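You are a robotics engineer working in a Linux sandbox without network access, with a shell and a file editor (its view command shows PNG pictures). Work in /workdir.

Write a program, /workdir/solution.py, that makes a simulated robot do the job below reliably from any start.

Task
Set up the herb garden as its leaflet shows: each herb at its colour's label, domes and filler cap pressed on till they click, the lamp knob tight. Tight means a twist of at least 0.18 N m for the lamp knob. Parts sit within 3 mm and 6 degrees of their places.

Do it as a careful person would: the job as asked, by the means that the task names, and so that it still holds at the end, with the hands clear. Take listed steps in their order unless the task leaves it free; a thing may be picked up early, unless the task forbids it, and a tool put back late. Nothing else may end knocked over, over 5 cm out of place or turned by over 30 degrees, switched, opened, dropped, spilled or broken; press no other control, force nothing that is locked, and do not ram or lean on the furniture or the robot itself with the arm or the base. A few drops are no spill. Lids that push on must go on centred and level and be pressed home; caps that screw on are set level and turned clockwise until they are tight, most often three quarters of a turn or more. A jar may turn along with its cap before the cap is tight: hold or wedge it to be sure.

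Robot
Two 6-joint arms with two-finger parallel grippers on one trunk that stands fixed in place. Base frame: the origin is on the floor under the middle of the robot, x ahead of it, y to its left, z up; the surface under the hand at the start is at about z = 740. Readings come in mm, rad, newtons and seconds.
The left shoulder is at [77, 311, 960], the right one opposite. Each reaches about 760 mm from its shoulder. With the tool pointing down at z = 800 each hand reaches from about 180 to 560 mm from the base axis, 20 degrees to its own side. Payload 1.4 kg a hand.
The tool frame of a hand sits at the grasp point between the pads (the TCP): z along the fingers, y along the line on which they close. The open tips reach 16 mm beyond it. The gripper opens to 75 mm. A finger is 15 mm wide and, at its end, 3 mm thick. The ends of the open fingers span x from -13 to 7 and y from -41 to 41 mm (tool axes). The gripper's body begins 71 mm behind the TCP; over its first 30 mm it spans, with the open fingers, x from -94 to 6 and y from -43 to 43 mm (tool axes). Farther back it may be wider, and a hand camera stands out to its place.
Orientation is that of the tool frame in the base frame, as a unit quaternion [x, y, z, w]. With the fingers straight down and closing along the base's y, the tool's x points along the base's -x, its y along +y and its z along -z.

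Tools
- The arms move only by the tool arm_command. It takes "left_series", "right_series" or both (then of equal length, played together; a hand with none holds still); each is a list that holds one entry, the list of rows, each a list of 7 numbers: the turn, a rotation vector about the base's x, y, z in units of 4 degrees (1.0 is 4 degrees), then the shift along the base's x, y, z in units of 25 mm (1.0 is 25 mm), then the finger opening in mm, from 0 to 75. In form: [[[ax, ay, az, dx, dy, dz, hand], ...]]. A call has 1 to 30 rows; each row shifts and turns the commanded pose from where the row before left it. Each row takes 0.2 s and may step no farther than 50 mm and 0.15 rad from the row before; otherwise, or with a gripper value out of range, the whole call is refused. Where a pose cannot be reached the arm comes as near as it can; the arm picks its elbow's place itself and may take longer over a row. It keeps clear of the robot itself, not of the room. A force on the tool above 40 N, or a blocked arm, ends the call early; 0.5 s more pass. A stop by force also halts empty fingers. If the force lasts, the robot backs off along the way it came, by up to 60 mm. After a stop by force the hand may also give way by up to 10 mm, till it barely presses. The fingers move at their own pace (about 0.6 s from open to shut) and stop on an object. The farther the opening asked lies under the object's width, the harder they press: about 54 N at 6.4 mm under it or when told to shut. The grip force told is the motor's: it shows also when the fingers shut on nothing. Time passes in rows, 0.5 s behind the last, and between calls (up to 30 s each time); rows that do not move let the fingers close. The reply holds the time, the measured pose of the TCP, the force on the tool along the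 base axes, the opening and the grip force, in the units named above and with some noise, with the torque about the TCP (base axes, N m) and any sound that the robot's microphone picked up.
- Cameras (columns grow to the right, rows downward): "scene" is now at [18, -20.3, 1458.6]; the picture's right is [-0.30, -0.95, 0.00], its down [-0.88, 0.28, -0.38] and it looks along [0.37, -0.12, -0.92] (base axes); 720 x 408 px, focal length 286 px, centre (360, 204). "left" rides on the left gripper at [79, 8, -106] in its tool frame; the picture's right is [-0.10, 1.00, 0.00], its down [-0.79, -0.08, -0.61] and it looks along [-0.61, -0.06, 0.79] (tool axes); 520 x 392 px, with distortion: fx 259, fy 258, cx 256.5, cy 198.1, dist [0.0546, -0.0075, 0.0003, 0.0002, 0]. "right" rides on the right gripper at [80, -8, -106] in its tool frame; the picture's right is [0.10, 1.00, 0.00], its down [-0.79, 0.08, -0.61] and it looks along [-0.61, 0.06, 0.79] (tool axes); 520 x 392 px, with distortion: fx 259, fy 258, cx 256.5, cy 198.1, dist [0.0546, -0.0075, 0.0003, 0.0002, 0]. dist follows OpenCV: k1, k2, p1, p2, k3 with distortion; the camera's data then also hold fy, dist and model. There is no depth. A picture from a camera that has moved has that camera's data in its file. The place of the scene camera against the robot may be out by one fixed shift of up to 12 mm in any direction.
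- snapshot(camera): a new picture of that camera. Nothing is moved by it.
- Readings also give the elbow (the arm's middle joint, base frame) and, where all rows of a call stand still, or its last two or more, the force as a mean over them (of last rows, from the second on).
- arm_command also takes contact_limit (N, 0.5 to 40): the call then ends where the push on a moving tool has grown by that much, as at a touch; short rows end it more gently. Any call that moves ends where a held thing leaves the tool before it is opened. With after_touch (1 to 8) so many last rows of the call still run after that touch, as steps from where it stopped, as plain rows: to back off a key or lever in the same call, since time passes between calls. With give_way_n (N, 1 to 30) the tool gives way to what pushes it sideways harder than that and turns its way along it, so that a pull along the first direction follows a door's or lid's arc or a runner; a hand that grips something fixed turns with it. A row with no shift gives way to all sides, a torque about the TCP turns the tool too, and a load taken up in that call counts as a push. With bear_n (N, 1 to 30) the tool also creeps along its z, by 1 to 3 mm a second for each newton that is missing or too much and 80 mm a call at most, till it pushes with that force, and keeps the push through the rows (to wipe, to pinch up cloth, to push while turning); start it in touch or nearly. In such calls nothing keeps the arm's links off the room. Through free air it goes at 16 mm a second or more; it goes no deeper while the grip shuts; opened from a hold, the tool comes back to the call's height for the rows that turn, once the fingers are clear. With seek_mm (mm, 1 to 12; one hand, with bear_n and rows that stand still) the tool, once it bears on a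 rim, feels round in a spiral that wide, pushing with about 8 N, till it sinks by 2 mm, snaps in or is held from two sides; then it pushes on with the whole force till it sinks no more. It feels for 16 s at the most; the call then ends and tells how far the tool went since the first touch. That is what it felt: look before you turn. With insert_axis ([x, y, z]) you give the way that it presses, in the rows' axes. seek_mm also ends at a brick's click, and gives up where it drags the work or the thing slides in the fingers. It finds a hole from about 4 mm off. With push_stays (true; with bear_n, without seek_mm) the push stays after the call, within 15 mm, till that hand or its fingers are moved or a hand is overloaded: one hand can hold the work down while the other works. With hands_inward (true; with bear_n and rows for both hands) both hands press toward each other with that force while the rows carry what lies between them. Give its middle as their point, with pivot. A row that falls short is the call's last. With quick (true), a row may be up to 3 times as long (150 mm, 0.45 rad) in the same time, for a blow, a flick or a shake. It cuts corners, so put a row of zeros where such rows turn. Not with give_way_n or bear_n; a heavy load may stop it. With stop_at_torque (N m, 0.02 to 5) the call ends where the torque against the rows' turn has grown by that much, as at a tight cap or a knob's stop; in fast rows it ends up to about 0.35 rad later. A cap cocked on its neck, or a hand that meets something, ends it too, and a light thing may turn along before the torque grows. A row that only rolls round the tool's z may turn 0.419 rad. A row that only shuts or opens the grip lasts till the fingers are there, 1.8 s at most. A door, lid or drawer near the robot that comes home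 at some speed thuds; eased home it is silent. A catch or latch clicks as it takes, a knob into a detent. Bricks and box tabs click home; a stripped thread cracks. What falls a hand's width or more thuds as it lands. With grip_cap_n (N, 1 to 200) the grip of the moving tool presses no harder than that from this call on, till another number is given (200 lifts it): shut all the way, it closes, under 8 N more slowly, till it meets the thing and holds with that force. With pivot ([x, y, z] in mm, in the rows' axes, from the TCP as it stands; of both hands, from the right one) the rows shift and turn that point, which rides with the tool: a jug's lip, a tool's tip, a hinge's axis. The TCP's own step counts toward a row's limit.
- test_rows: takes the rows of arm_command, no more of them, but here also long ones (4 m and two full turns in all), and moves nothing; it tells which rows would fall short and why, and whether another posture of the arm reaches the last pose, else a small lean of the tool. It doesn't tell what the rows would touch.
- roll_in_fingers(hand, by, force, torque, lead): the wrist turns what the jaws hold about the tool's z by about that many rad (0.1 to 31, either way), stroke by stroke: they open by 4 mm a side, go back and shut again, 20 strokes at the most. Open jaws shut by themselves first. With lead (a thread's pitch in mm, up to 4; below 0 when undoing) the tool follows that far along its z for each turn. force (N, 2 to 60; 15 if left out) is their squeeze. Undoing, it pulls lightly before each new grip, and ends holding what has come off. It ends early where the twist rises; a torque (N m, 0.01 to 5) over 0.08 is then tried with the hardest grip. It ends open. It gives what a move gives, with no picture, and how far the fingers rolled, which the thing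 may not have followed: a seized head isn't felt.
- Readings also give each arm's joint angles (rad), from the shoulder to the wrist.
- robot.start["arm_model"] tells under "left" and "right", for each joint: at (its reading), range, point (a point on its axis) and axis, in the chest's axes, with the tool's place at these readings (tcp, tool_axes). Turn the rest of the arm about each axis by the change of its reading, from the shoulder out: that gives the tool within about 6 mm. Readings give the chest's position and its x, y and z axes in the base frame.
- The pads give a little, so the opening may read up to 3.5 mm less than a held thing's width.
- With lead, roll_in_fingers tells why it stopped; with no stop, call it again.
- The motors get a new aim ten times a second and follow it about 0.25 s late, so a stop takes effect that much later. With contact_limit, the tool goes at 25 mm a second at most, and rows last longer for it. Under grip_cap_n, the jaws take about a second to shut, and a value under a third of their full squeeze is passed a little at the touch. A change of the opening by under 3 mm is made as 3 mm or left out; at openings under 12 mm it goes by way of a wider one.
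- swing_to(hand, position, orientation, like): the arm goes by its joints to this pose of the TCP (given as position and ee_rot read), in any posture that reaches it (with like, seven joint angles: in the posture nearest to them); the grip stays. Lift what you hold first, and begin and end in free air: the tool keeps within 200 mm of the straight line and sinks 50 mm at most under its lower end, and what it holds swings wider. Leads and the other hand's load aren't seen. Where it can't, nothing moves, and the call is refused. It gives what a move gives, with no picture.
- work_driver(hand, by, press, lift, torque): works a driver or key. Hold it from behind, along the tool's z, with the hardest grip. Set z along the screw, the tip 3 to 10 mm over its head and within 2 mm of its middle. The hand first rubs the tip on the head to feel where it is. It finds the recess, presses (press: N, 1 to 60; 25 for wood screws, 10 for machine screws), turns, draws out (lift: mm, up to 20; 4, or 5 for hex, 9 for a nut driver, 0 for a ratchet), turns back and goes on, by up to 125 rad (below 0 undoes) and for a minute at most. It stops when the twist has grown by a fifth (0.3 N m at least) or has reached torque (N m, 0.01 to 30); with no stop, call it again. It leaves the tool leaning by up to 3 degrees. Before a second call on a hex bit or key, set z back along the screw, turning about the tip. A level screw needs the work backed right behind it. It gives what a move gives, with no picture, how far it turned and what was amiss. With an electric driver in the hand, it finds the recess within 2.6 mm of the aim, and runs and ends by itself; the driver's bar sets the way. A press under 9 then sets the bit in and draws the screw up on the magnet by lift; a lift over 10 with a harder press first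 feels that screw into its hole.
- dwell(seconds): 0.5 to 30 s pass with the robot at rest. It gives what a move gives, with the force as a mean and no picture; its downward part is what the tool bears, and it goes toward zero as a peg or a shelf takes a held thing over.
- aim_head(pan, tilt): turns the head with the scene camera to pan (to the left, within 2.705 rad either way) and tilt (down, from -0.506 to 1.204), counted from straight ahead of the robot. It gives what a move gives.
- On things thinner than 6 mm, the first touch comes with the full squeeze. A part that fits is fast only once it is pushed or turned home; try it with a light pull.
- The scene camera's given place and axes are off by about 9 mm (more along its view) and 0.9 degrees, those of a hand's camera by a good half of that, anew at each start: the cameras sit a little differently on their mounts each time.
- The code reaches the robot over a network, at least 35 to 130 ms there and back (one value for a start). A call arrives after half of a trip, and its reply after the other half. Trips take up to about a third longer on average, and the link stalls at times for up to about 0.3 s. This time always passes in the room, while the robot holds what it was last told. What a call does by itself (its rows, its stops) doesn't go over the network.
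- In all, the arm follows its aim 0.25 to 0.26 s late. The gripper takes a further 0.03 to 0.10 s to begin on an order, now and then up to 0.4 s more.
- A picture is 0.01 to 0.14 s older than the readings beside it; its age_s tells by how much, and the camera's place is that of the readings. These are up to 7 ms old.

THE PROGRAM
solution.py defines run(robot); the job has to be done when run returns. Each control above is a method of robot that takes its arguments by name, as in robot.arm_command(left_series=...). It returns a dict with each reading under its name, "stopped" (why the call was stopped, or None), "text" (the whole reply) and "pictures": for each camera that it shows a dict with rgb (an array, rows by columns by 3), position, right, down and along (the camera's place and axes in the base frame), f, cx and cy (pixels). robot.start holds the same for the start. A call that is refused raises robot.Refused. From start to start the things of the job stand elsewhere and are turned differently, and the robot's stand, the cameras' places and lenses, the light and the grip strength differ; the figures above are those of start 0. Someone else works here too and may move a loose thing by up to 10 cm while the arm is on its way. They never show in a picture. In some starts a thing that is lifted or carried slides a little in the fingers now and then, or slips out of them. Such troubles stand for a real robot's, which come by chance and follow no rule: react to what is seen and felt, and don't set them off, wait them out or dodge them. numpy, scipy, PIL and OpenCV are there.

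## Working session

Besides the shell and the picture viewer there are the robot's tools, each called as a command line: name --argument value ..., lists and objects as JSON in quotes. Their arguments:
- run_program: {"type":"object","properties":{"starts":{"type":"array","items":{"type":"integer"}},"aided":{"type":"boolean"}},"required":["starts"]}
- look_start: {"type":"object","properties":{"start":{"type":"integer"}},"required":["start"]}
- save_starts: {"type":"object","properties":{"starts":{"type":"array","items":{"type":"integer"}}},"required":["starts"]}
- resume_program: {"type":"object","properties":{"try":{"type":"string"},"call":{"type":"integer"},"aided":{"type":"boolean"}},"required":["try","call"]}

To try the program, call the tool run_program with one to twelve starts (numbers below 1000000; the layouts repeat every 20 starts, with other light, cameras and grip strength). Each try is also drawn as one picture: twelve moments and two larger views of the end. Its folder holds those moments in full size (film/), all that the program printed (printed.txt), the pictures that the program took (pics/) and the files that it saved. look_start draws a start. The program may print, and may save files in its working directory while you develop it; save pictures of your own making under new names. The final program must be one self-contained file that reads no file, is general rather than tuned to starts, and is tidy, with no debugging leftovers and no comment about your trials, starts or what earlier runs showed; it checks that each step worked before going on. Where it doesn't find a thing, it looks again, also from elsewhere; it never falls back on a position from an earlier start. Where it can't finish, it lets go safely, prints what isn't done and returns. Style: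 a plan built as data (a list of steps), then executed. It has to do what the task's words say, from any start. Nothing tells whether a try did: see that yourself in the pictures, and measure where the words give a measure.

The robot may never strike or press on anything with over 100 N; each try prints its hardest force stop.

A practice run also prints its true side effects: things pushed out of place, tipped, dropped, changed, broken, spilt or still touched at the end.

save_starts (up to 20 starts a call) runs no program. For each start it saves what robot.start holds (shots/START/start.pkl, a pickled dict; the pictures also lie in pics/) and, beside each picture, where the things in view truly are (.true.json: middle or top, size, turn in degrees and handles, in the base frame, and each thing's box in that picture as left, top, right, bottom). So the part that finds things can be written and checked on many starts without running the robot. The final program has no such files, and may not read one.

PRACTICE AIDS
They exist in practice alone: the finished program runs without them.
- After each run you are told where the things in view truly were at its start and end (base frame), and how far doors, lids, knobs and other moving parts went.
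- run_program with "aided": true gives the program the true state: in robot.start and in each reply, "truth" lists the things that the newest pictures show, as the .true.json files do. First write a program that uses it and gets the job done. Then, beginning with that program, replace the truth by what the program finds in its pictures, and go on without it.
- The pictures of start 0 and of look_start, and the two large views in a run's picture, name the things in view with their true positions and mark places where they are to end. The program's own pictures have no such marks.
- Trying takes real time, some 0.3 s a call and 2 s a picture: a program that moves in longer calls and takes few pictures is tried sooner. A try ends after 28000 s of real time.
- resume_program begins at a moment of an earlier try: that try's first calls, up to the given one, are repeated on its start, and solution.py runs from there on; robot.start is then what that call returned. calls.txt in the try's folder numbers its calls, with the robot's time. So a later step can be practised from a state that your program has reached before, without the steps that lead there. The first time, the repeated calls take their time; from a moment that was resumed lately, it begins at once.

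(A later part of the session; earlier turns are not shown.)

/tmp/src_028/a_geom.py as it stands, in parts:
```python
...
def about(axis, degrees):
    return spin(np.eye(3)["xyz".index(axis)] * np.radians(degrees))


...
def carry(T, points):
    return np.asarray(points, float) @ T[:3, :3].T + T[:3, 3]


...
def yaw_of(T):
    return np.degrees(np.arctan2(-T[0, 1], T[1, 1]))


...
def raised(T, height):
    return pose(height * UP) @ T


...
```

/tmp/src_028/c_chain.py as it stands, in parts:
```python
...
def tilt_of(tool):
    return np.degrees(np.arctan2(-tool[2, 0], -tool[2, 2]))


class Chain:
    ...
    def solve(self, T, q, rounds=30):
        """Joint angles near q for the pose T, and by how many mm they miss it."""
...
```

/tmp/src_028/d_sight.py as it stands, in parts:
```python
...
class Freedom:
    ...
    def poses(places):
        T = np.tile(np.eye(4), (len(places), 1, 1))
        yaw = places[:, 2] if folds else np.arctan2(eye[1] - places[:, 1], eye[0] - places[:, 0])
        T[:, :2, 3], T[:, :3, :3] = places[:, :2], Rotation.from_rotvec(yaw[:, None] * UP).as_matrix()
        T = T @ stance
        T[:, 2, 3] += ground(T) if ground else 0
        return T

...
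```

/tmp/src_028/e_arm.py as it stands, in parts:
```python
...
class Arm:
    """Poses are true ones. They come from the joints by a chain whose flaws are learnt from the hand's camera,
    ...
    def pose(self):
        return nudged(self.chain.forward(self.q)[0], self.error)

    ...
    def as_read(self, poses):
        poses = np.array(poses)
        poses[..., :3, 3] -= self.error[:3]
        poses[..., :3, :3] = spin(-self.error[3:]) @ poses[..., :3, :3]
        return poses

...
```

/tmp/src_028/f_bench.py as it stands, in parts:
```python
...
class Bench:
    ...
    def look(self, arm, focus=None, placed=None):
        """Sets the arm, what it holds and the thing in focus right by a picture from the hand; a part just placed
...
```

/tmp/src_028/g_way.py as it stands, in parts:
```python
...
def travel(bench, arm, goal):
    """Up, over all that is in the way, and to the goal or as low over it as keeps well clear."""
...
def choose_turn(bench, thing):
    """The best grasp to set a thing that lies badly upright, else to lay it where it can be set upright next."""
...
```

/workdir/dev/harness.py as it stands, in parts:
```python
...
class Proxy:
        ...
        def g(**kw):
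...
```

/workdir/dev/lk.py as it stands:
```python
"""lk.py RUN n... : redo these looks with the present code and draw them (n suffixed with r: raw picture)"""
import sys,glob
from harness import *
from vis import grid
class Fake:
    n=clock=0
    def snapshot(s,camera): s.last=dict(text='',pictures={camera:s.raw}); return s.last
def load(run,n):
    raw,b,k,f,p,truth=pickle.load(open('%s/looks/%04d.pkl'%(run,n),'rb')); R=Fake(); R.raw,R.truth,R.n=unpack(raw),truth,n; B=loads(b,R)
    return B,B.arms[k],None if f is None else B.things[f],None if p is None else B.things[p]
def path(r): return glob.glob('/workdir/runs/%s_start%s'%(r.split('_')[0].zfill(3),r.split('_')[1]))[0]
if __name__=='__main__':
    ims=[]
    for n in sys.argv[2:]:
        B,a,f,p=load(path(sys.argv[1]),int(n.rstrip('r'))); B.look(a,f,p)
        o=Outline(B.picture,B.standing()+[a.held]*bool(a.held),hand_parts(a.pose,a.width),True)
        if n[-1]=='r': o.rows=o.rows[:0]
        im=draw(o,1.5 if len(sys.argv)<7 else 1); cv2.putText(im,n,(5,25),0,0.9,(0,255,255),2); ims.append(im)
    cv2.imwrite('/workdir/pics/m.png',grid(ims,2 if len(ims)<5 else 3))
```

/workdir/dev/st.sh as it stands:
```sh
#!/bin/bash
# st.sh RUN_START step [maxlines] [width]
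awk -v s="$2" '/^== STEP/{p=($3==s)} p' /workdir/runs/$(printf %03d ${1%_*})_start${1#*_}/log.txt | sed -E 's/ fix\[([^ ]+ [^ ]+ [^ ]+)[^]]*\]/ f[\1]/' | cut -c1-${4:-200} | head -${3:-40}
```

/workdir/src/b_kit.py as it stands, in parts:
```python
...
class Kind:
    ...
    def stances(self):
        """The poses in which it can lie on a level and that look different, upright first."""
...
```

```bash
cd /workdir/dev; cat > t50.py <<'EOF'
from lk import *
import e_arm
np.set_printoptions(precision=2,suppress=True,linewidth=200)
def after(run,n):
    B,a,f,p=load(path(run),n); B.look(a,f,p); return B,a
def spy(arm,poses,*a,**k):
    q,miss=arm.chain.solve(arm.as_read(poses),arm.q)
    for T,qq,m in list(zip(poses,q,miss))[::2]+[(poses[-1],q[-1],miss[-1])]: print('  ',T[:3,3].round(),round(yaw_of(T)),round(tilt_of(T)),qq,round(m))
    return np.zeros(6)
B,a=after('28_27',271); Arm.follow=spy
t=[t for t in B.things if t.lost][0]; S=t.kind.stances()[1]; t.lost=False
best_=None
for y in range(0,360,2):
    T=pose((507.9,148.2,B.level),about('z',y))@S; d=np.linalg.norm(carry(T,t.shape.middle)-[512.1,171,765.2])
    if best_ is None or d<best_[0]: best_=d,T
t.pose=best_[1]; g=h_trouble.choose_turn(B,t); g.arm.opening=57; travel(B,g.arm,raised(t.pose@g.tool,35))
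EOF
python3 t50.py | cut -c1-150; cd ..; bash dev/st.sh 28_23 17 400 170 | grep -v "glance\|second" | awk '!/insert|press/ || NR%6==0' | sed -n '5,50p' | cut -c1-150
```

```text
271 0s after l tcp[513 170 875] y-46 t3 fix[-0.17 -0.32 0.33 -0.18 -0.14 0.08] w75.0 0.87
TURN basket l lean 77>2 tilt -20>55 yaw 80>-15 w41 to [442.67 180.19 748.53]
   [513. 171. 875.] -44 3 [ 0.32  1.02  0.72  1.35  1.55 -0.48] 0
   [513. 171. 875.] -40 2 [ 0.31  1.06  0.65  1.39  1.56 -0.41] 0
   [513. 172. 875.] -34 4 [ 0.31  1.    0.75  1.31  1.57 -0.32] 0
   [513. 174. 875.] -26 2 [ 0.29  1.07  0.62  1.4   1.57 -0.18] 0
   [513. 176. 880.] -15 3 [ 0.27  1.05  0.64  1.39  1.57 -0.02] 0
   [514. 178. 886.] -2 4 [0.24 1.02 0.67 1.38 1.54 0.18] 0
   [514. 180. 886.] 13 3 [0.19 0.97 0.78 1.31 1.49 0.39] 0
   [514. 182. 857.] 23 -3 [0.16 1.05 0.75 1.33 1.45 0.54] 0
   [515. 184. 836.] 36 -8 [0.13 1.12 0.73 1.35 1.4  0.71] 0
   [515. 186. 830.] 49 -13 [0.09 2.06 0.03 1.54 1.34 0.88] 281
   [515. 188. 824.] 60 -16 [0.06 1.13 0.79 1.35 1.3  1.06] 0
   [515. 190. 820.] 68 -18 [0.04 2.06 0.03 1.54 1.25 1.16] 264
   [515. 191. 818.] 74 -19 [0.03 2.06 0.03 1.54 1.22 1.24] 260
   [516. 191. 816.] 78 -20 [0.02 2.06 0.03 1.54 1.2  1.29] 258
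   [516. 192. 815.] 80 -20 [0.02 2.06 0.03 1.54 1.19 1.32] 257
DROPPED dome row 11 of 23 [405.6 -76.5 886.9]
SOUGHT dome True at [407 -234.7 776.8] lean 3 true [404.1 -234.3 766.9]
516 801s take r tcp[406 -233 826] y-30 t6 f[0.6 0.2 0.3] w61.9 0.77 | dome 0.38/91 d[-0.3 -0.1 -0] E:dom[2.5 -0.5 9.9]
520 804s take r tcp[401 -234 785] y-30 t6 f[0 -0.8 -1.1] w61.9 0.73 | dome 0.49/104 d[-0.8 1.3 0] E:dom[1.7 0.8 9.8]
522 806s take r tcp[403 -232 787] y-30 t6 f[-0.2 -0.8 0] w61.9 0.75 | dome 0.52/106 d[-0.6 -0.7 0] E:dom[1.1 0.1 9.8]
524 808s take r tcp[405 -231 790] y-30 t7 f[-0.3 0.3 0.1] w47.3 0.74 | dome 0.57/93 d[1.2 -1 -0] E:dom[1 -0.9 9]
541 830s insert r tcp[433 18 853] y15 t10 f[0.4 0 0.7] w45.2 0.79 | tank 0.72/722 d[-0.1 0.1 -0] | dome 0.01/35 rel[38.5 53.7 73.6] E:dom[0.4 1.9 -11.
560 846s insert r tcp[430 17 854] y15 t10 f[0 -0.1 -0.1] w45.2 0.79 | tank 0.71/741 d[0 0 -0] | dome 0.00/35 rel[34.9 52.4 74.7] E:dom[-0.1 2.7 -11.4]
577 860s insert r tcp[432 18 853] y15 t10 f[0.6 0.3 1.4] w45.2 0.78 | tank 0.71/735 d[0 0 -0] | dome 0.01/35 rel[37.3 54.1 73.3] E:dom[0.3 2.5 -11.8]
595 876s insert r tcp[434 17 855] y15 t9 f[0.5 -0.3 0.1] w45.2 0.77 | tank 0.69/724 d[-0.1 0.2 -0] | dome 0.09/35 rel[39.4 52.6 75.9] E:dom[0.5 2.2 -1
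613 893s insert r tcp[430 15 855] y15 t9 f[0.3 0.8 0.6] w44.9 0.78 | tank 0.69/745 d[-0.1 0 -0] | dome 0.17/34 rel[35.1 50.5 75.2] E:dom[0.4 3.1 -14.9
631 908s insert r tcp[429 17 855] y15 t9 f[0.4 0.2 0.7] w44.9 0.78 | tank 0.71/742 d[-0.1 0.1 -0] | dome 0.00/34 rel[34.2 52 75.9] E:dom[0.4 2.9 -15.2
P dome pressed on: the dome does not go in
648 930s put_down r tcp[519 -144 798] y15 t6 f[0.8 0.2 1] w44.9 0.86 | dome 0.01/84 rel[118.6 -110.7 18.9] E:dom[-0.9 0.1 -15.3]
650 932s put_down r tcp[521 -145 785] y15 t7 f[-0.2 -0.8 -0.4] w44.9 0.88 | dome 0.00/84 rel[121.2 -111.6 5.5] E:dom[-0.4 0.3 -15.7]
652 933s put_down r tcp[521 -144 785] y14 t7 f[-0.3 0 -0.2] w44.9 0.88 | dome 0.01/84 rel[121 -110.1 5.3] E:dom[-0.6 0.7 -15.8]
656 937s put_down r tcp[524 -143 806] y15 t7 f[0.7 0.4 1] w55.8 0.74 | dome 0.22/96 d[0.7 1 0] E:dom[4.6 2.2 -0.1]
658 939s put_down r tcp[524 -143 806] y15 t7 f[0.2 0.1 0.2] w55.8 0.75 | dome 0.24/96 d[-0.1 0.7 0] E:dom[4.5 2.9 -0.1]
P dome pressed on: the dome is not where it was
SOUGHT dome True at [522.7 -142 777.6] lean 9 true [520.4 -144.4 766.9]
669 958s take r tcp[521 -141 830] y15 t4 f[0.3 0.6 -0.2] w61.9 0.77 | dome 0.42/90 d[0.2 -0.1 -0] E:dom[2.4 2.4 10.7]
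672 962s take r tcp[519 -142 789] y16 t4 f[0 0 -0.3] w61.9 0.80 | dome 0.53/110 d[-0.4 1 -0] E:dom[2 3.4 10.7]
674 964s take r tcp[519 -142 789] y16 t4 f[-0.1 0 -0.2] w45.2 0.84 | dome 0.69/82 d[0 0.9 -0] E:dom[3.2 1.6 10.7]
680 974s insert r tcp[432 18 871] y15 t13 f[0.2 0.6 2] w44.9 0.78 | tank 0.72/767 d[0.1 0.7 -0.1] | dome 0.46/39 rel[39.1 54.8 93.5] E:dom[2.8 2.9 8.4
694 992s put_down r tcp[442 -221 784] y7 t1 f[-0.4 -0.7 1.4] w44.9 0.80 | dome 0.33/82 rel[38.4 -189.9 6.9] E:dom[3.8 0.4 4.4]
696 995s put_down r tcp[445 -221 784] y7 t2 f[-0.3 -0.8 0.1] w44.9 0.82 | dome 0.37/82 rel[41.8 -190.6 6.7] E:dom[4 -0.1 5.2]
698 996s put_down r tcp[446 -219 784] y6 t2 f[-0.5 -0.1 0] w44.9 0.84 | dome 0.34/82 rel[43.4 -188.7 6.7] E:dom[3.4 -0.1 5.2]
702 1002s put_down r tcp[436 -226 787] y6 t-1 f[1.1 0.5 0.6] w56.1 0.71 | dome 0.35/101 d[-0.8 0.1 -0] E:dom[3.6 -0.1 -0.1]
704 1007s take r tcp[436 -232 810] y45 t6 f[0.1 -0.4 -0.1] w62.9 0.68 | dome 0.27/90 d[1.6 2.2 -0] E:dom[5.1 2.1 -0.1]
706 1009s take r tcp[436 -232 811] y45 t6 f[0 -0.1 0.1] w62.9 0.68 | dome 0.25/89 d[0.2 1.3 -0] E:dom[5.4 3.4 -0.1]
P dome pressed on: the dome is not where it was
SOUGHT dome True at [436 -220.7 778.5] lean 87 true [442 -223 766.9]
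TURN dome l lean 87>2 tilt 50>-35 yaw -17>-3 w47 to [351.5 251.8 749.5]
715 1032s take l tcp[426 -216 826] y-17 t50 f[0.2 1.3 -1.5] w62.6 0.70 | dome 0.24/60 d[-0.2 -0.5 -0.3] E:dom[-6.3 1.9 11.6]
717 1034s take l tcp[426 -216 826] y-17 t50 f[0.1 -0.1 0] w62.6 0.71 | dome 0.33/60 d[-0.6 0.1 -0.3] E:dom[-6.9 2.1 11.4]
720 1037s take l tcp[424 -217 782] y-18 t50 f[-0.7 -0.2 -1.6] w62.6 0.65 | dome 0.10/81 d[0.5 0.8 0] E:dom[-6.4 2.8 11.3]
723 1040s take l tcp[425 -216 781] y-18 t50 f[-0.7 -0.4 -0.7] w62.6 0.66 | dome 0.12/81 d[0.2 0.1 0] E:dom[-6.1 2.9 11.2]
725 1042s take l tcp[426 -217 782] y-18 t50 f[-0.3 -0.7 0.6] w62.6 0.64 | dome 0.14/81 d[0.2 -0.1 0] E:dom[-6 2.9 11.1]
727 1044s take l tcp[428 -219 788] y-18 t50 f[0.1 0 0.8] w45.2 0.65 | dome 0.12/65 d[-0.3 -0.5 0] E:dom[-6.7 2.1 9.9]
731 1058s put_down l tcp[364 249 796] y-3 t-34 f[1.7 -0.6 0.1] w45.2 0.91 | dome 0.10/79 rel[-38.8 285.1 19.9] E:dom[9.8 1.2 7.8]
733 1060s put_down l tcp[362 249 790] y-3 t-34 f[0.4 -0.3 0] w45.2 0.91 | dome 0.13/79 rel[-40.8 285.6 13.5] E:dom[9.9 0.6 7.4]
735 1062s put_down l tcp[362 249 789] y-3 t-34 f[0.2 -0.3 0] w45.2 0.91 | dome 0.11/79 rel[-41 285.6 13.5] E:dom[9.9 0.6 7.4]
739 1068s put_down l tcp[363 249 816] y-3 t-34 f[0 0 -0.5] w56.1 0.68 | dome 0.00/78 d[0 0 0] E:dom[48.8 1.7 6.9]
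741 1069s put_down l tcp[363 249 816] y-3 t-34 f[0.2 -0.1 0.1] w56.1 0.69 | dome 0.00/78 d[0 0 0] E:dom[48.8 1.7 6.9]
```

```bash
cd /workdir; ls; wc -l src/*.py; cat solution.py
```

```text
dev
pics
runs
shots
solution.py
src
start0
tab.py
  329 src/a_geom.py
  146 src/b_kit.py
   68 src/c_chain.py
  241 src/d_sight.py
  158 src/e_arm.py
  247 src/f_bench.py
  210 src/g_way.py
  238 src/h_skills.py
  100 src/h_trouble.py
  159 src/i_job.py
 1896 total
import sys,os; sys.path[:0]=['/workdir/src','/workdir/dev']
import numpy as np, harness
def run(robot):
    s=int(os.getcwd().split('start')[-1]); rng=np.random.default_rng(s); i=s%12
    steps=[(4,5,7)[i%3],8+i%4,12+(i+1)%4,16+(i+2)%4,(22,20,22,21)[i%4]]+[1]*(i==5)+[6]*(i in(7,2))
    harness.main(robot,drops={k:int(rng.integers(4,15)) for k in steps})
```

```bash
cd /workdir; cat src/a_geom.py src/b_kit.py src/c_chain.py
```

```text
import contextlib
import dataclasses
import functools
import itertools

import cv2
import numpy as np
from scipy.linalg import block_diag
from scipy.ndimage import maximum_filter1d
from scipy.spatial import ConvexHull
from scipy.spatial.transform import Rotation

# ---------------------------------------------------------------- poses (4 x 4, mm)

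UP = np.array([0.0, 0.0, 1.0])
TABLE = 745.0                                             # roughly; the pictures tell the rest


def pose(at=(0, 0, 0), turn=None):
    T = np.eye(4)
    T[:3, 3] = at
    if turn is not None:
        T[:3, :3] = turn
    return T


def spin(vector):
    return cv2.Rodrigues(np.asarray(vector, float))[0]


def spin_of(turn):
    return Rotation.from_matrix(turn[:3, :3]).as_rotvec()


def about(axis, degrees):
    return spin(np.eye(3)["xyz".index(axis)] * np.radians(degrees))


def inverse(T):
    return pose(-T[:3, :3].T @ T[:3, 3], T[:3, :3].T)


def carry(T, points):
    return np.asarray(points, float) @ T[:3, :3].T + T[:3, 3]


def nudged(T, step):
    """T shifted by step[:3] and turned about its own origin by step[3:], in the outer axes."""
    return pose(T[:3, 3] + step[:3], spin(step[3:]) @ T[:3, :3])


def between(A, B):
    """The step that nudges A to B."""
    return np.r_[B[:3, 3] - A[:3, 3], spin_of(B[:3, :3] @ A[:3, :3].T)]


def blend(A, B, share):
    """A pose so far on the way from A to B, never turning through the back."""
    a, b = (pose(T[:3, 3], about("z", -yaw_of(T)) @ T[:3, :3]) for T in (A, B))
    yaw = np.radians(yaw_of(A) + share * (yaw_of(B) - yaw_of(A)))
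    return nudged(nudged(a, share * between(a, b)), np.r_[0, 0, 0, yaw * UP])


def apart(A, B):
    """How far two poses differ, in mm at a hand's breadth from their origins."""
    return np.linalg.norm(between(A, B) * np.repeat([1, 100], 3))


def yaw_of(T):
    return np.degrees(np.arctan2(-T[0, 1], T[1, 1]))


def lean_of(T):
    return np.degrees(np.arccos(np.clip(T[2, 2], -1, 1)))


def raised(T, height):
    return pose(height * UP) @ T


def lying(T, level):
    """The pose, flat on the table."""
    return pose((*T[:2, 3], level), about("z", yaw_of(T)))


def unit(v):
    return v / (np.linalg.norm(v, axis=-1, keepdims=True) + 1e-12)


def best(rated):
    """Of some (merit, item), the item with the greatest merit."""
    return max(rated, key=lambda pair: pair[0])[1]


# ---------------------------------------------------------------- shapes

MAT, GLASS, SHEEN = (122, 98, 80), (134, 134, 120), (200, 185, 165)


def ring(radius, z, half=(0, 0), at=(0, 0), n=10):
    """The line at `radius` round a rectangle of `half` sides: a circle, a rounded or (n = 0) a sharp rectangle."""
    points = []
    for k, sign in enumerate(np.array([(1, 1), (-1, 1), (-1, -1), (1, -1)])):
        if n == 0:
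            points.append(sign * (np.array(half) + radius))
            continue
        for a in (k + np.arange(n + any(half)) / n) * np.pi / 2:
            points.append(sign * half + radius * np.array([np.cos(a), np.sin(a)]))
    return np.c_[np.array(points) + at, np.full(len(points), float(z))]


def sweep(profile, half=(0, 0), at=(0, 0), n=10, tube=False):
    """A solid from rings (radius, z), listed from the bottom out, up and in again."""
    rings = [ring(r, z, half, at, n) for r, z in profile]
    m, count = len(rings[0]), len(rings)
    faces = []
    for k in range(count if tube else count - 1):
        a, b = k * m, (k + 1) % count * m
        for i in range(m):
            j = (i + 1) % m
            faces += [(a + i, a + j, b + j), (a + i, b + j, b + i)]
    if not tube:
        top = (count - 1) * m
        for i in range(1, m - 1):
            faces += [(0, i + 1, i), (top, top + i, top + i + 1)]
    return np.vstack(rings), np.array(faces)


def block(half, low, high, at=(0, 0)):
    return sweep([(0, low), (0, high)], half, at, 0)


def frame(half, wall, low, high, at=(0, 0)):
    return sweep([(0, low), (wall, low), (wall, high), (0, high)], half, at, 0, True)


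def hull(points):
    points = np.array(points, float)
    h = ConvexHull(points, qhull_options="QJ")
    faces = h.simplices.copy()
    a, b, c = points[faces].transpose(1, 0, 2)
    flip = np.sum(np.cross(b - a, c - a) * h.equations[:, :3], 1) < 0
    faces[flip] = faces[flip, ::-1]
    return points, faces


def patch(line):
    """A flat mark that looks up: a label, or the mouth of a hole."""
    return line + 0.02 * UP, np.array([(0, i, i + 1) for i in range(1, len(line) - 1)])


class Shape:
    """Coloured solids; gives the edges that a camera would see, and what a ray meets."""

    def __init__(self, solids):
        self.clear, self.shiny = solids[0][0] == GLASS, solids[0][0] == SHEEN
        starts = np.cumsum([0] + [len(points) for _, (points, _) in solids])
        self.points = np.vstack([points for _, (points, _) in solids])
        self.faces = np.vstack([faces + start for (_, (_, faces)), start in zip(solids, starts)])
        self.colours = np.vstack([np.tile(colour, (len(faces), 1)) for colour, (_, faces) in solids]).astype(float)
        a, b, c = self.points[self.faces].transpose(1, 0, 2)
        self.normals = unit(np.cross(b - a, c - a))
        sides = {}
        for k, face in enumerate(self.faces.tolist()):
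            for i, j in zip(face, face[1:] + face[:1]):
                sides[i, j] = k
        edges = np.array([(i, j, k, sides.get((j, i), k)) for (i, j), k in sides.items() if i < j or (j, i) not in sides])
        bend = np.sum(self.normals[edges[:, 2]] * self.normals[edges[:, 3]], 1)
        bend[edges[:, 2] == edges[:, 3]] = 0
        edges, self.sharp = edges[bend < 0.99999], bend[bend < 0.99999] < 0.6
        self.ends, self.left, self.right = edges[:, :2], self.normals[edges[:, 2]], self.normals[edges[:, 3]]
        self.middle = (self.points.min(0) + self.points.max(0)) / 2
        self.radius = np.linalg.norm(self.points - self.middle, axis=1).max()

    def depth(self, turn):
        """How far it reaches below its origin when turned so."""
        return -(self.points @ turn[2, :3]).min()

    def outline(self, eye, focal, spacing):
        """Edge numbers and places along them, about `spacing` pixels apart, seen from `eye`."""
        a, b = self.points[self.ends].transpose(1, 0, 2)
        sight = eye - (a + b) / 2
        distance = np.maximum(np.linalg.norm(sight, axis=1), 30)
        left, right = np.sum(self.left * sight, 1) > 0, np.sum(self.right * sight, 1) > 0
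        seen = np.flatnonzero((left != right) | (self.sharp & left & right))
        length = np.linalg.norm(np.cross((b - a)[seen], unit(sight[seen])), axis=1) * focal / distance[seen]
        total = np.r_[0, np.cumsum(length)]
        marks = np.arange(spacing / 2, total[-1], spacing)
        k = np.searchsorted(total, marks) - 1
        return seen[k], (marks - total[k]) / length[k]

    @functools.lru_cache(maxsize=None)
    def skin(self, spacing):
        """Points all over the faces, about so far apart."""
        found = []
        for a, b, c in self.points[self.faces]:
            n = int(np.linalg.norm([b - a, c - b, a - c], axis=1).max() / spacing * 2) + 1
            i, j = np.nonzero(np.add.outer(range(n + 1), range(n + 1)) <= n)
            found.append(a + np.outer(i / n, b - a) + np.outer(j / n, c - a))
        found = np.vstack([self.points] + found)
        return found[np.unique(np.round(found / spacing), axis=0, return_index=True)[1]]

    def cast(self, eye, rays):
        """For unit rays from `eye`: the numbers of those that meet a face, how far off, and which face."""
        towards = self.middle - eye
        near = np.flatnonzero(towards @ towards - np.maximum(rays @ towards, 0) ** 2 < self.radius ** 2)
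        front = np.flatnonzero(np.sum((self.points[self.faces[:, 0]] - eye) * self.normals, 1) < 0)
        if not len(near) or not len(front):
            return near[:0], near[:0], near[:0]
        a, b, c = (self.points[self.faces[front]] - eye).transpose(1, 0, 2)
        u, v, w = (rays[near] @ np.cross(p, q).T for p, q in ((b, a), (c, b), (a, c)))
        i, j = np.nonzero((u >= 0) & (v >= 0) & (w >= 0))
        return near[i], np.sum(a * np.cross(c, b), 1)[j] / (u[i, j] + v[i, j] + w[i, j] + 1e-9), front[j]


class Ground(Shape):
    """The mat: its rim is a landmark, and it hides nothing."""

    def outline(self, eye, focal, spacing):
        return super().outline(eye, focal, 2.5 * spacing)

    def cast(self, eye, rays):
        return np.zeros((3, 0), int)


def cast(things, eye, rays):
    """Distance, shaded colour and number (-1: none) of the first thing on each ray; things are (shape, pose)."""
    depth, colour, owner = np.full(len(rays), 1e4), np.tile(np.array(MAT, float), (len(rays), 1)), np.full(len(rays), -1)
    for k, (shape, T) in enumerate(things):
        i, far, face = shape.cast(carry(inverse(T), eye), rays @ T[:3, :3])
        order = np.argsort(-far)
        order = order[far[order] < depth[i[order]]]
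        i, face = i[order], face[order]
        depth[i], owner[i] = far[order], k
        colour[i] = shape.colours[face] * (1 - (0.15 if shape.clear else 0.38) * (1 - shape.normals[face] @ T[2, :3]))[:, None]
    return depth, colour, owner


# ---------------------------------------------------------------- pictures

def hues(colour):
    """Log brightness, redness and yellowness."""
    red, green, blue = np.moveaxis(np.maximum(np.asarray(colour, np.float32)[..., :3], 0), -1, 0)
    total = red + green + blue + 60
    return np.stack([np.log(total), (red - green) / total, (green - blue) / total], -1)


def kinship(seen, expected):
    """From 1 for hues that the same stuff shows in some light, to 0."""
    miss, vivid = (seen - expected) ** 2, 0.022 + 0.3 * np.linalg.norm(expected[..., 1:], axis=-1)
    return np.exp(-0.5 * (miss[..., 0] / 0.3 ** 2 + (miss[..., 1] + miss[..., 2]) / vivid ** 2))


class Picture:
    """tone holds the colours, balanced on the mat, and as a fourth channel the green tint of clear plastic."""

    def __init__(self, data):
        self.rgb = np.asarray(data["rgb"])
        self.height, self.width = self.rgb.shape[:2]
        self.focal = np.array([data["f"], data.get("fy", data["f"])], float)
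        self.centre = np.array([data["cx"], data["cy"]], float) - 0.5 * ("dist" not in data)
        self.dist = np.array(data.get("dist", np.zeros(5)), float)
        axes = np.array([data["right"], data["down"], data["along"]], float).T
        self.told = pose(data["position"], Rotation.from_matrix(axes).as_matrix())
        self.pose = self.told
        tone = cv2.GaussianBlur(self.rgb.astype(np.float32), (0, 0), 0.6)
        grid = np.mgrid[4:self.width:6, 4:self.height:6].reshape(2, -1).T
        x, y, _ = self.on_level(grid, TABLE).T
        colours = tone[grid[:, 1], grid[:, 0]][(np.abs(x - 480) < 200) & (np.abs(y) < 360)]
        mat = np.array(MAT) * (0.97, 1.04, 1.08)
        for width in (0.03, 0.02, 0.015, 0.015):
            weight = np.exp(-0.5 * np.sum(((hues(colours) - hues(mat)) / [10 * width, width, width]) ** 2, 1))
            mat = (weight @ colours + 10 * mat) / (weight.sum() + 10)
        tone *= MAT / mat
        tint = cv2.GaussianBlur(np.clip(-2000 * hues(tone)[..., 1], -160, 10), (0, 0), 1.2)
        self.tone = np.dstack([tone, tint])

    def blurred(self, sigma):
        return cv2.GaussianBlur(self.tone, (0, 0), max(sigma, 0.1))

    def pixels(self, local):
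        """Pixels of points given in the camera's frame."""
        flat = local[..., :2] / np.maximum(local[..., 2:], 1e-3)
        r2 = np.minimum(np.sum(flat ** 2, -1, keepdims=True), 3)
        k1, k2, p1, p2, k3 = self.dist
        x, y = flat[..., :1], flat[..., 1:]
        skew = np.concatenate([2 * p1 * x * y + p2 * (r2 + 2 * x * x), p1 * (r2 + 2 * y * y) + 2 * p2 * x * y], -1)
        return (flat * (1 + r2 * (k1 + r2 * (k2 + r2 * k3))) + skew) * self.focal + self.centre

    def project(self, points):
        return self.pixels(carry(inverse(self.pose), points))

    def rays(self, pixels):
        K = np.array([[self.focal[0], 0, self.centre[0]], [0, self.focal[1], self.centre[1]], [0, 0, 1]])
        flat = cv2.undistortPoints(np.asarray(pixels, float).reshape(-1, 1, 2), K, self.dist)[:, 0]
        return unit(np.c_[flat, np.ones(len(flat))] @ self.pose[:3, :3].T)

    def on_level(self, pixels, z):
        rays, eye = self.rays(pixels), self.pose[:3, 3]
        return eye + rays * ((z - eye[2]) / np.minimum(rays[:, 2:], -1e-3))

    def inside(self, pixels, border=3):
        return np.all((pixels > border) & (pixels < [self.width - 1 - border, self.height - 1 - border]), -1)

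    def sample(self, pixels, image=None):
        pixels = np.asarray(pixels, np.float32)
        grid = pixels.reshape(len(pixels), -1, 2)
        image = self.tone if image is None else image
        out = np.vstack([cv2.remap(image, g[..., 0], g[..., 1], cv2.INTER_LINEAR, borderMode=cv2.BORDER_REPLICATE)
                         for g in np.array_split(grid, len(grid) // 30000 + 1)])
        return out.reshape(pixels.shape[:-1] + image.shape[2:])

    def edges(self, pixels, normals, contrast, reach, floor=2.0):
        """For each point the offset of the likeliest edge along its normal, and that edge's weight (0: none)."""
        steps = np.arange(-reach - 1, reach + 1.01, 0.5)
        line = pixels[:, None] + steps[:, None] * normals[:, None]
        side = 1.2 * normals[:, None, ::-1] * [1, -1]
        colour = (self.sample(line - side) + self.sample(line) + self.sample(line + side)) / 3
        change = colour[:, 2:] - colour[:, :-2]
        known = np.linalg.norm(contrast, axis=1, keepdims=True) > 12
        slope = np.where(known, np.einsum("nkc,nc->nk", change, unit(contrast)), np.linalg.norm(change[..., :3], axis=2)) / 3 ** 0.5
        before, at, after, steps = slope[:, :-2], slope[:, 1:-1], slope[:, 2:], steps[2:-2]
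        peak = (at >= before) & (at > after) & (at > floor)
        merit = peak * np.sqrt(np.abs(at)) * np.exp(-0.5 * (steps / (0.6 * reach)) ** 2)
        row, k = np.arange(len(pixels)), merit.argmax(1)
        before, at, after = before[row, k], at[row, k], after[row, k]
        offset = steps[k] + 0.25 * (after - before) / np.maximum(2 * at - before - after, 1e-6)
        found = peak[row, k]
        return np.where(found, offset, 0), found * np.where(known[:, 0], 1, 0.3) * at ** 2 / (at ** 2 + (2.5 * floor) ** 2)
from a_geom import *

# ---------------------------------------------------------------- the kit (mm; origins at the middle of the foot, x to the back)

WHITE, PALE, GREY, BLACK = (245, 236, 225), (180, 172, 160), (153, 153, 143), (66, 63, 60)
STEEL, RUBBER, HOLE = (170, 165, 155), (48, 48, 48), (60, 49, 40)
BLUE, FOAM, SOIL = (80, 135, 182), (42, 102, 152), (50, 34, 22)
HERBS = {"basil": (80, 150, 68), "dill": (234, 185, 57), "thyme": (144, 91, 163), "chive": (234, 126, 59)}
HOLES = [(36, -52), (36, 52), (-26, -52), (-26, 52)]
LABELS = [(5.2, -52.2), (5.2, 52.2), (-58.4, -52.2), (-58.4, 52.2)]
FILLER, SOCKET, PUMP_POCKET, FILTER_POCKET = (-44, 0), (85, 0), (0, 22), (0, -24)
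TANK, RIM, FLOOR, DECK_TOP, BOSS = (68.1, 88.2), 58, 6, 12, 18.3


def slab(half, corner, profile, at=(0, 0), n=5):
    return sweep([(corner + out, z) for out, z in profile], np.subtract(half, corner), at, n)


def handle(half, x, low, high):
    return slab(half, 2.5, [(0, low), (0, high - 2.5), (-0.7, high - 0.7), (-2.4, high)], (x, 0), 2)


def deck_solids(herbs=()):
    return ([(GREY, slab(TANK, 16, [(0, 7), (0, DECK_TOP)])), (GREY, handle((18.4, 5), 7, DECK_TOP, 29)),
             (GREY, block(np.subtract(TANK, 20), 0, 7)), (HOLE, patch(ring(10.2, DECK_TOP, at=FILLER)))]
            + [(HOLE, patch(ring(16.6, DECK_TOP, at=at))) for at in HOLES]
            + [(HERBS[herb], patch(ring(0, DECK_TOP, (4.1, 18), at, 0))) for herb, at in zip(herbs, LABELS)])


class Kind:
    """A sort of part. folds: how many ways round it looks the same (0: round); tips: the height at which the fingertips
    hold it; widths: its width between them, by the tool's yaw on it; squeeze: the grip that it takes (N)."""

    def __init__(self, solids, count=1, folds=0, tips=None, widths=None, squeeze=None, hold=0, shape=Shape):
        self.solids, self.shape, self.count, self.folds = solids, shape(solids), count, folds
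        self.tips, self.widths, self.squeeze, self.hold = tips, widths, squeeze, hold
        self.height = self.shape.points[:, 2].max()

    @property
    def steady(self):
        """The lean (degrees) from which it surely drops back onto its foot."""
        foot = np.ptp(self.shape.points[self.shape.points[:, 2] < 1, :2], axis=0).min() / 2
        return 0.65 * np.degrees(np.arctan2(foot, self.shape.skin(4)[:, 2].mean()))

    def stances(self):
        """The poses in which it can lie on a level and that look different, upright first."""
        def height(turn):
            return self.shape.skin(4).mean(0) @ turn[2] + self.shape.depth(turn)

        def corners(turn):
            return set(map(tuple, np.round((self.shape.points - self.shape.middle) @ turn.T)))

        turns = [min((about(axis, angle) for angle in range(70, 111)), key=height) for axis in "yx"[:1 + bool(self.folds)]]
        turns = [turn for turn in turns + [about("y", 180)] if height(turn) < 35 and corners(turn) != corners(np.eye(3))]
        return [np.eye(4)] + [pose(self.shape.depth(turn) * UP, turn) for turn in turns]


KIT = {
    "tank": Kind([(WHITE, slab(TANK, 16, [(0, 0), (0, RIM), (-4, RIM), (-4, FLOOR)])), (WHITE, frame((7.2, 12.5), 6.3, 20, 56, SOCKET)),
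                  (PALE, patch(ring(12, FLOOR, np.subtract(TANK, 16), n=5))),
                  (GREY, frame((15, 21), 4, FLOOR, 16, PUMP_POCKET)), (GREY, frame((17.8, 7.9), 3, FLOOR, 17.7, FILTER_POCKET))],
                 folds=1, tips=36, widths={90: 4}, squeeze=50, hold=-66),
    "deck": Kind(deck_solids(), folds=1, tips=15, widths={0: 10}, squeeze=50, hold=3),
    "lamp": Kind([(WHITE, slab((32, 75), 14, [(-1.5, 0), (0, 1.5), (0, 10.1), (-1.5, 11.6)])), (GREY, handle((20.6, 5.8), 13.3, 11.6, 26.8)),
                  (WHITE, block((20.4, 13), 0, 10.7, (52.4, 0))), (WHITE, frame((5.5, 8.2), 6.8, 0, BOSS, SOCKET))],
                 folds=1, tips=14.5, widths={0: 11.6}, squeeze=50, hold=13.7),
    "mast": Kind([(SHEEN, slab((6.9, 11.9), 1.2, [(0, 0), (0, 135.5)], n=1)), (BLACK, block((5.4, 8.2), 135.5, 153.7)),
                  (BLACK, sweep([(2.7, 153.7), (2.7, 168)], n=4))], folds=2, tips=100, widths={0: 24, 90: 14}, squeeze=35),
    "pump": Kind([(BLACK, block((14, 19.8), 0, 31.2)), (GREY, sweep([(4.5, 31.2), (4.5, 44)], n=5))],
                 folds=2, tips=16, widths={0: 40, 90: 28}, squeeze=25),
    "filter": Kind([(FOAM, block((17, 7), 0, 34))], folds=2, tips=18, widths={0: 14, 90: 34}, squeeze=25),
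    "basket": Kind([(WHITE, sweep([(12.1, 0), (16.7, 38), (20.6, 38), (20.6, 45.8), (19.6, 47.6), (14.4, 47.6), (13.2, 46), (9.5, 4)]))],
                   count=4, tips=41, widths={0: 41}, squeeze=10),
    **{herb: Kind([(SOIL, sweep([(9.2, 0), (12.3, 36), (12.4, 50.2)])), (colour, sweep([(12.5, 50.2), (12.5, 56)]))],
                  tips=47, widths={0: 25}, squeeze=6) for herb, colour in HERBS.items()},
    "cap": Kind([(BLUE, sweep([(13, 8), (13, 18.8), (11.5, 20.5)])), (RUBBER, sweep([(9, 0), (9, 8)]))], tips=11, widths={0: 26}, squeeze=15),
    "knob": Kind([(BLACK, sweep([(7.7, 0), (7.7, 5), (12.2, 5), (12.2, 16)])), ((5, 5, 5), patch(ring(3, 16, n=5)))],
                 tips=5.5, widths={0: 24.5}, squeeze=25),
    "dome": Kind([(GLASS, sweep([(22.9, 0), (22.2, 23), (20.4, 28), (13.3, 33.8), (1, 35.8)]))],
                 count=4, tips=12, widths={0: 47}, squeeze=8),
    "holder": Kind([(STEEL, sweep([(11.2, 0), (14.6, 0), (14.6, 14), (11.2, 14)], tube=True))], count=0),
    "stand": Kind([(STEEL, frame((7.8, 12.9), 4, 0, 17.8))], count=0, folds=2),
    "mat": Kind([(MAT, slab((169.5, 349.5), 19.5, [(0, -9), (0, 0)]))], count=0, folds=2, shape=Ground),
}
STANDS_IN = {"mast": "stand", **{herb: "holder" for herb in HERBS}}
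MAST_IN_STAND = Shape(KIT["mast"].solids + KIT["stand"].solids)
TANK_IN_SHADE = Shape(KIT["tank"].solids[:2] + [(HOLE, patch(ring(16, RIM, np.subtract(TANK, 16), n=5)))])


class Thing:
    """Something in the room. host is what it has been built onto, stand what it came in."""

    def __init__(self, name, T, shape=None):
        self.name, self.kind, self.pose = name, KIT.get(name), T
        self.shape = shape or self.kind.shape
        self.host = self.stand = None
        self.lost, self.taken_at = False, T

    @property
    def middle(self):
        return carry(self.pose, self.shape.middle)

    @property
    def in_stand(self):
        return bool(self.stand) and np.linalg.norm(between(self.stand.pose, self.pose)[:3]) < 8

    @property
    def upright(self):
        return lean_of(self.pose) < 20

    def covers(self, other):
        """Whether the other's middle lies over this thing's ground plan."""
        plan = carry(self.pose, self.shape.points)[:, :2].astype(np.float32)
        return cv2.pointPolygonTest(cv2.convexHull(plan), other.middle[:2].tolist(), True) > -6


# ---------------------------------------------------------------- the hand (tool frame)

# Cuts through a finger: z, then x of its edges near to and far from the camera, then y of its inner and outer face.
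FINGER = np.array([(-63.3, 8.6, -89.7, 3.1, 22.6), (-54.2, 7.7, -67.8, 2.7, 22.7), (-31, 6.1, -48.5, 2.3, 14.9),
                   (-12.2, 6.1, -30.7, 0.7, 7), (15.7, 5.1, -7.6, 0, 2.6)])
TIP, PAD, TIPS = np.array([-1.5, 0, 15.7]), np.array([-2.0, 0, 10]), np.array([(5.1, 0, 15.7), (-7.6, 0, 15.7)])


def finger(side, pad=0.0):
    cuts = FINGER + pad * np.array([0.5, 1, -1, -1, 1])
    points = np.array([[(near, inner, z), (near, outer, z), (far, outer, z), (far, inner, z)] for z, near, far, inner, outer in cuts])
    faces = sweep([(0, z) for z in cuts[:, 0]], (1, 1), n=0)[1]
    return Shape([(RUBBER, (points.reshape(-1, 3) * [1, side, 1], faces[:, ::side]))])


FINGERS = {side: finger(side) for side in (1, -1)}
SCREENS = {side: finger(side, 1.0) for side in (1, -1)}
BODY = Shape([(RUBBER, block((53, 50), -101, -60, (-43, 0))), (RUBBER, block((45, 42), -190, -101, (-44, 0)))])
CAMERA = Shape([(RUBBER, hull([(x + dx, y, z + dz) for x, z, r in ((82, -109, 17), (5, -170, 10))
                               for dx in (-r, r) for dz in (-r, r) for y in (-r - 8, r + 8)]))])


def hand_parts(tool, width):
    """What of a hand hides things from its camera."""
    return [Thing("finger", tool @ pose((0, side * width / 2, 0)), SCREENS[side]) for side in (1, -1)] + [Thing("hand", tool, BODY)]


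def hand_points(width):
    """Points all over a hand that is open so wide."""
    return np.vstack([FINGERS[side].skin(5) + (0, side * width / 2, 0) for side in (1, -1)] + [BODY.skin(6), CAMERA.skin(8)])
from a_geom import *

# ---------------------------------------------------------------- kinematics

DOWN = np.diag([-1.0, 1.0, -1.0])


def pointing(yaw, tilt):
    """The tool turned by yaw about the vertical, its fingers leaning away from the camera by tilt."""
    return about("z", yaw) @ about("y", -tilt) @ DOWN


def tilt_of(tool):
    return np.degrees(np.arctan2(-tool[2, 0], -tool[2, 2]))


class Chain:
    """One arm's joints. Joint angles and poses may come in stacks."""

    def __init__(self, start, side):
        model = start["arm_model"][side]
        chest = pose(start["chest position"], Rotation.from_matrix(np.transpose(start["chest axes"])).as_matrix())
        self.real = real = np.linalg.norm(model["axis"], axis=1) > 0.5
        self.rest = np.array(model["at"])[real]
        self.low, self.high = np.array(model["range"])[real].T
        self.points = carry(chest, model["point"])[real]
        self.axes = unit(np.array(model["axis"])[real]) @ chest[:3, :3].T
        self.tool = chest @ pose(model["tcp"], Rotation.from_matrix(np.transpose(model["tool_axes"])).as_matrix())
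        self.twists = np.zeros((6, 4, 4))
        self.twists[:, :3, :3] = np.cross(np.eye(3), self.axes[:, None])
        self.bend(np.zeros(15))

    def bend(self, flaws):
        """Shifts the joints' zeros (6 numbers), the tool on the wrist (6) and the whole arm (3)."""
        self.rest, self.points = self.rest - flaws[:6], self.points + flaws[12:]
        self.tool = pose(flaws[12:]) @ self.tool @ pose(flaws[6:9], spin(flaws[9:12]))
        self.twists[:, :3, 3] = np.cross(self.points, self.axes)

    def bending(self, q):
        """How the tool shifts and turns with each flaw."""
        T, J = self.forward(q)
        return np.c_[J, np.kron(np.eye(2), T[:3, :3]), np.eye(6, 3)]

    def forward(self, q):
        """The tool's pose, and how it shifts and turns with each joint."""
        turn = (q - self.rest)[..., None, None]
        links = np.eye(4) + np.sin(turn) * self.twists + (1 - np.cos(turn)) * (self.twists @ self.twists)
        for k in range(1, 6):
            links[..., k, :, :] = links[..., k - 1, :, :] @ links[..., k, :, :]
        T = links[..., 5, :, :] @ self.tool
        axes = np.einsum("...kij,kj->...ki", links[..., :3, :3], self.axes)
        points = np.einsum("...kij,kj->...ki", links[..., :3, :3], self.points) + links[..., :3, 3]
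        return T, np.concatenate([np.cross(axes, T[..., None, :3, 3] - points), axes], -1).swapaxes(-1, -2)

    def solve(self, T, q, rounds=30):
        """Joint angles near q for the pose T, and by how many mm they miss it."""
        q = np.broadcast_to(q, T.shape[:-2] + (6,)).copy()
        scale = np.array([1, 1, 1, 200, 200, 200])
        for _ in range(rounds):
            now, J = self.forward(q)
            turn = Rotation.from_matrix(T[..., :3, :3] @ now[..., :3, :3].swapaxes(-1, -2)).as_rotvec()
            miss = np.concatenate([T[..., :3, 3] - now[..., :3, 3], turn], -1) * scale
            if np.abs(miss).max() < 0.003:
                break
            J = J * scale[:, None]
            step = np.linalg.solve(J.swapaxes(-1, -2) @ J + 60 * np.eye(6), J.swapaxes(-1, -2) @ miss[..., None])[..., 0]
            q = np.clip(q + step / np.maximum(1, np.abs(step).max(-1, keepdims=True) / 0.4), self.low, self.high)
        return q, np.linalg.norm(miss, axis=-1)
```

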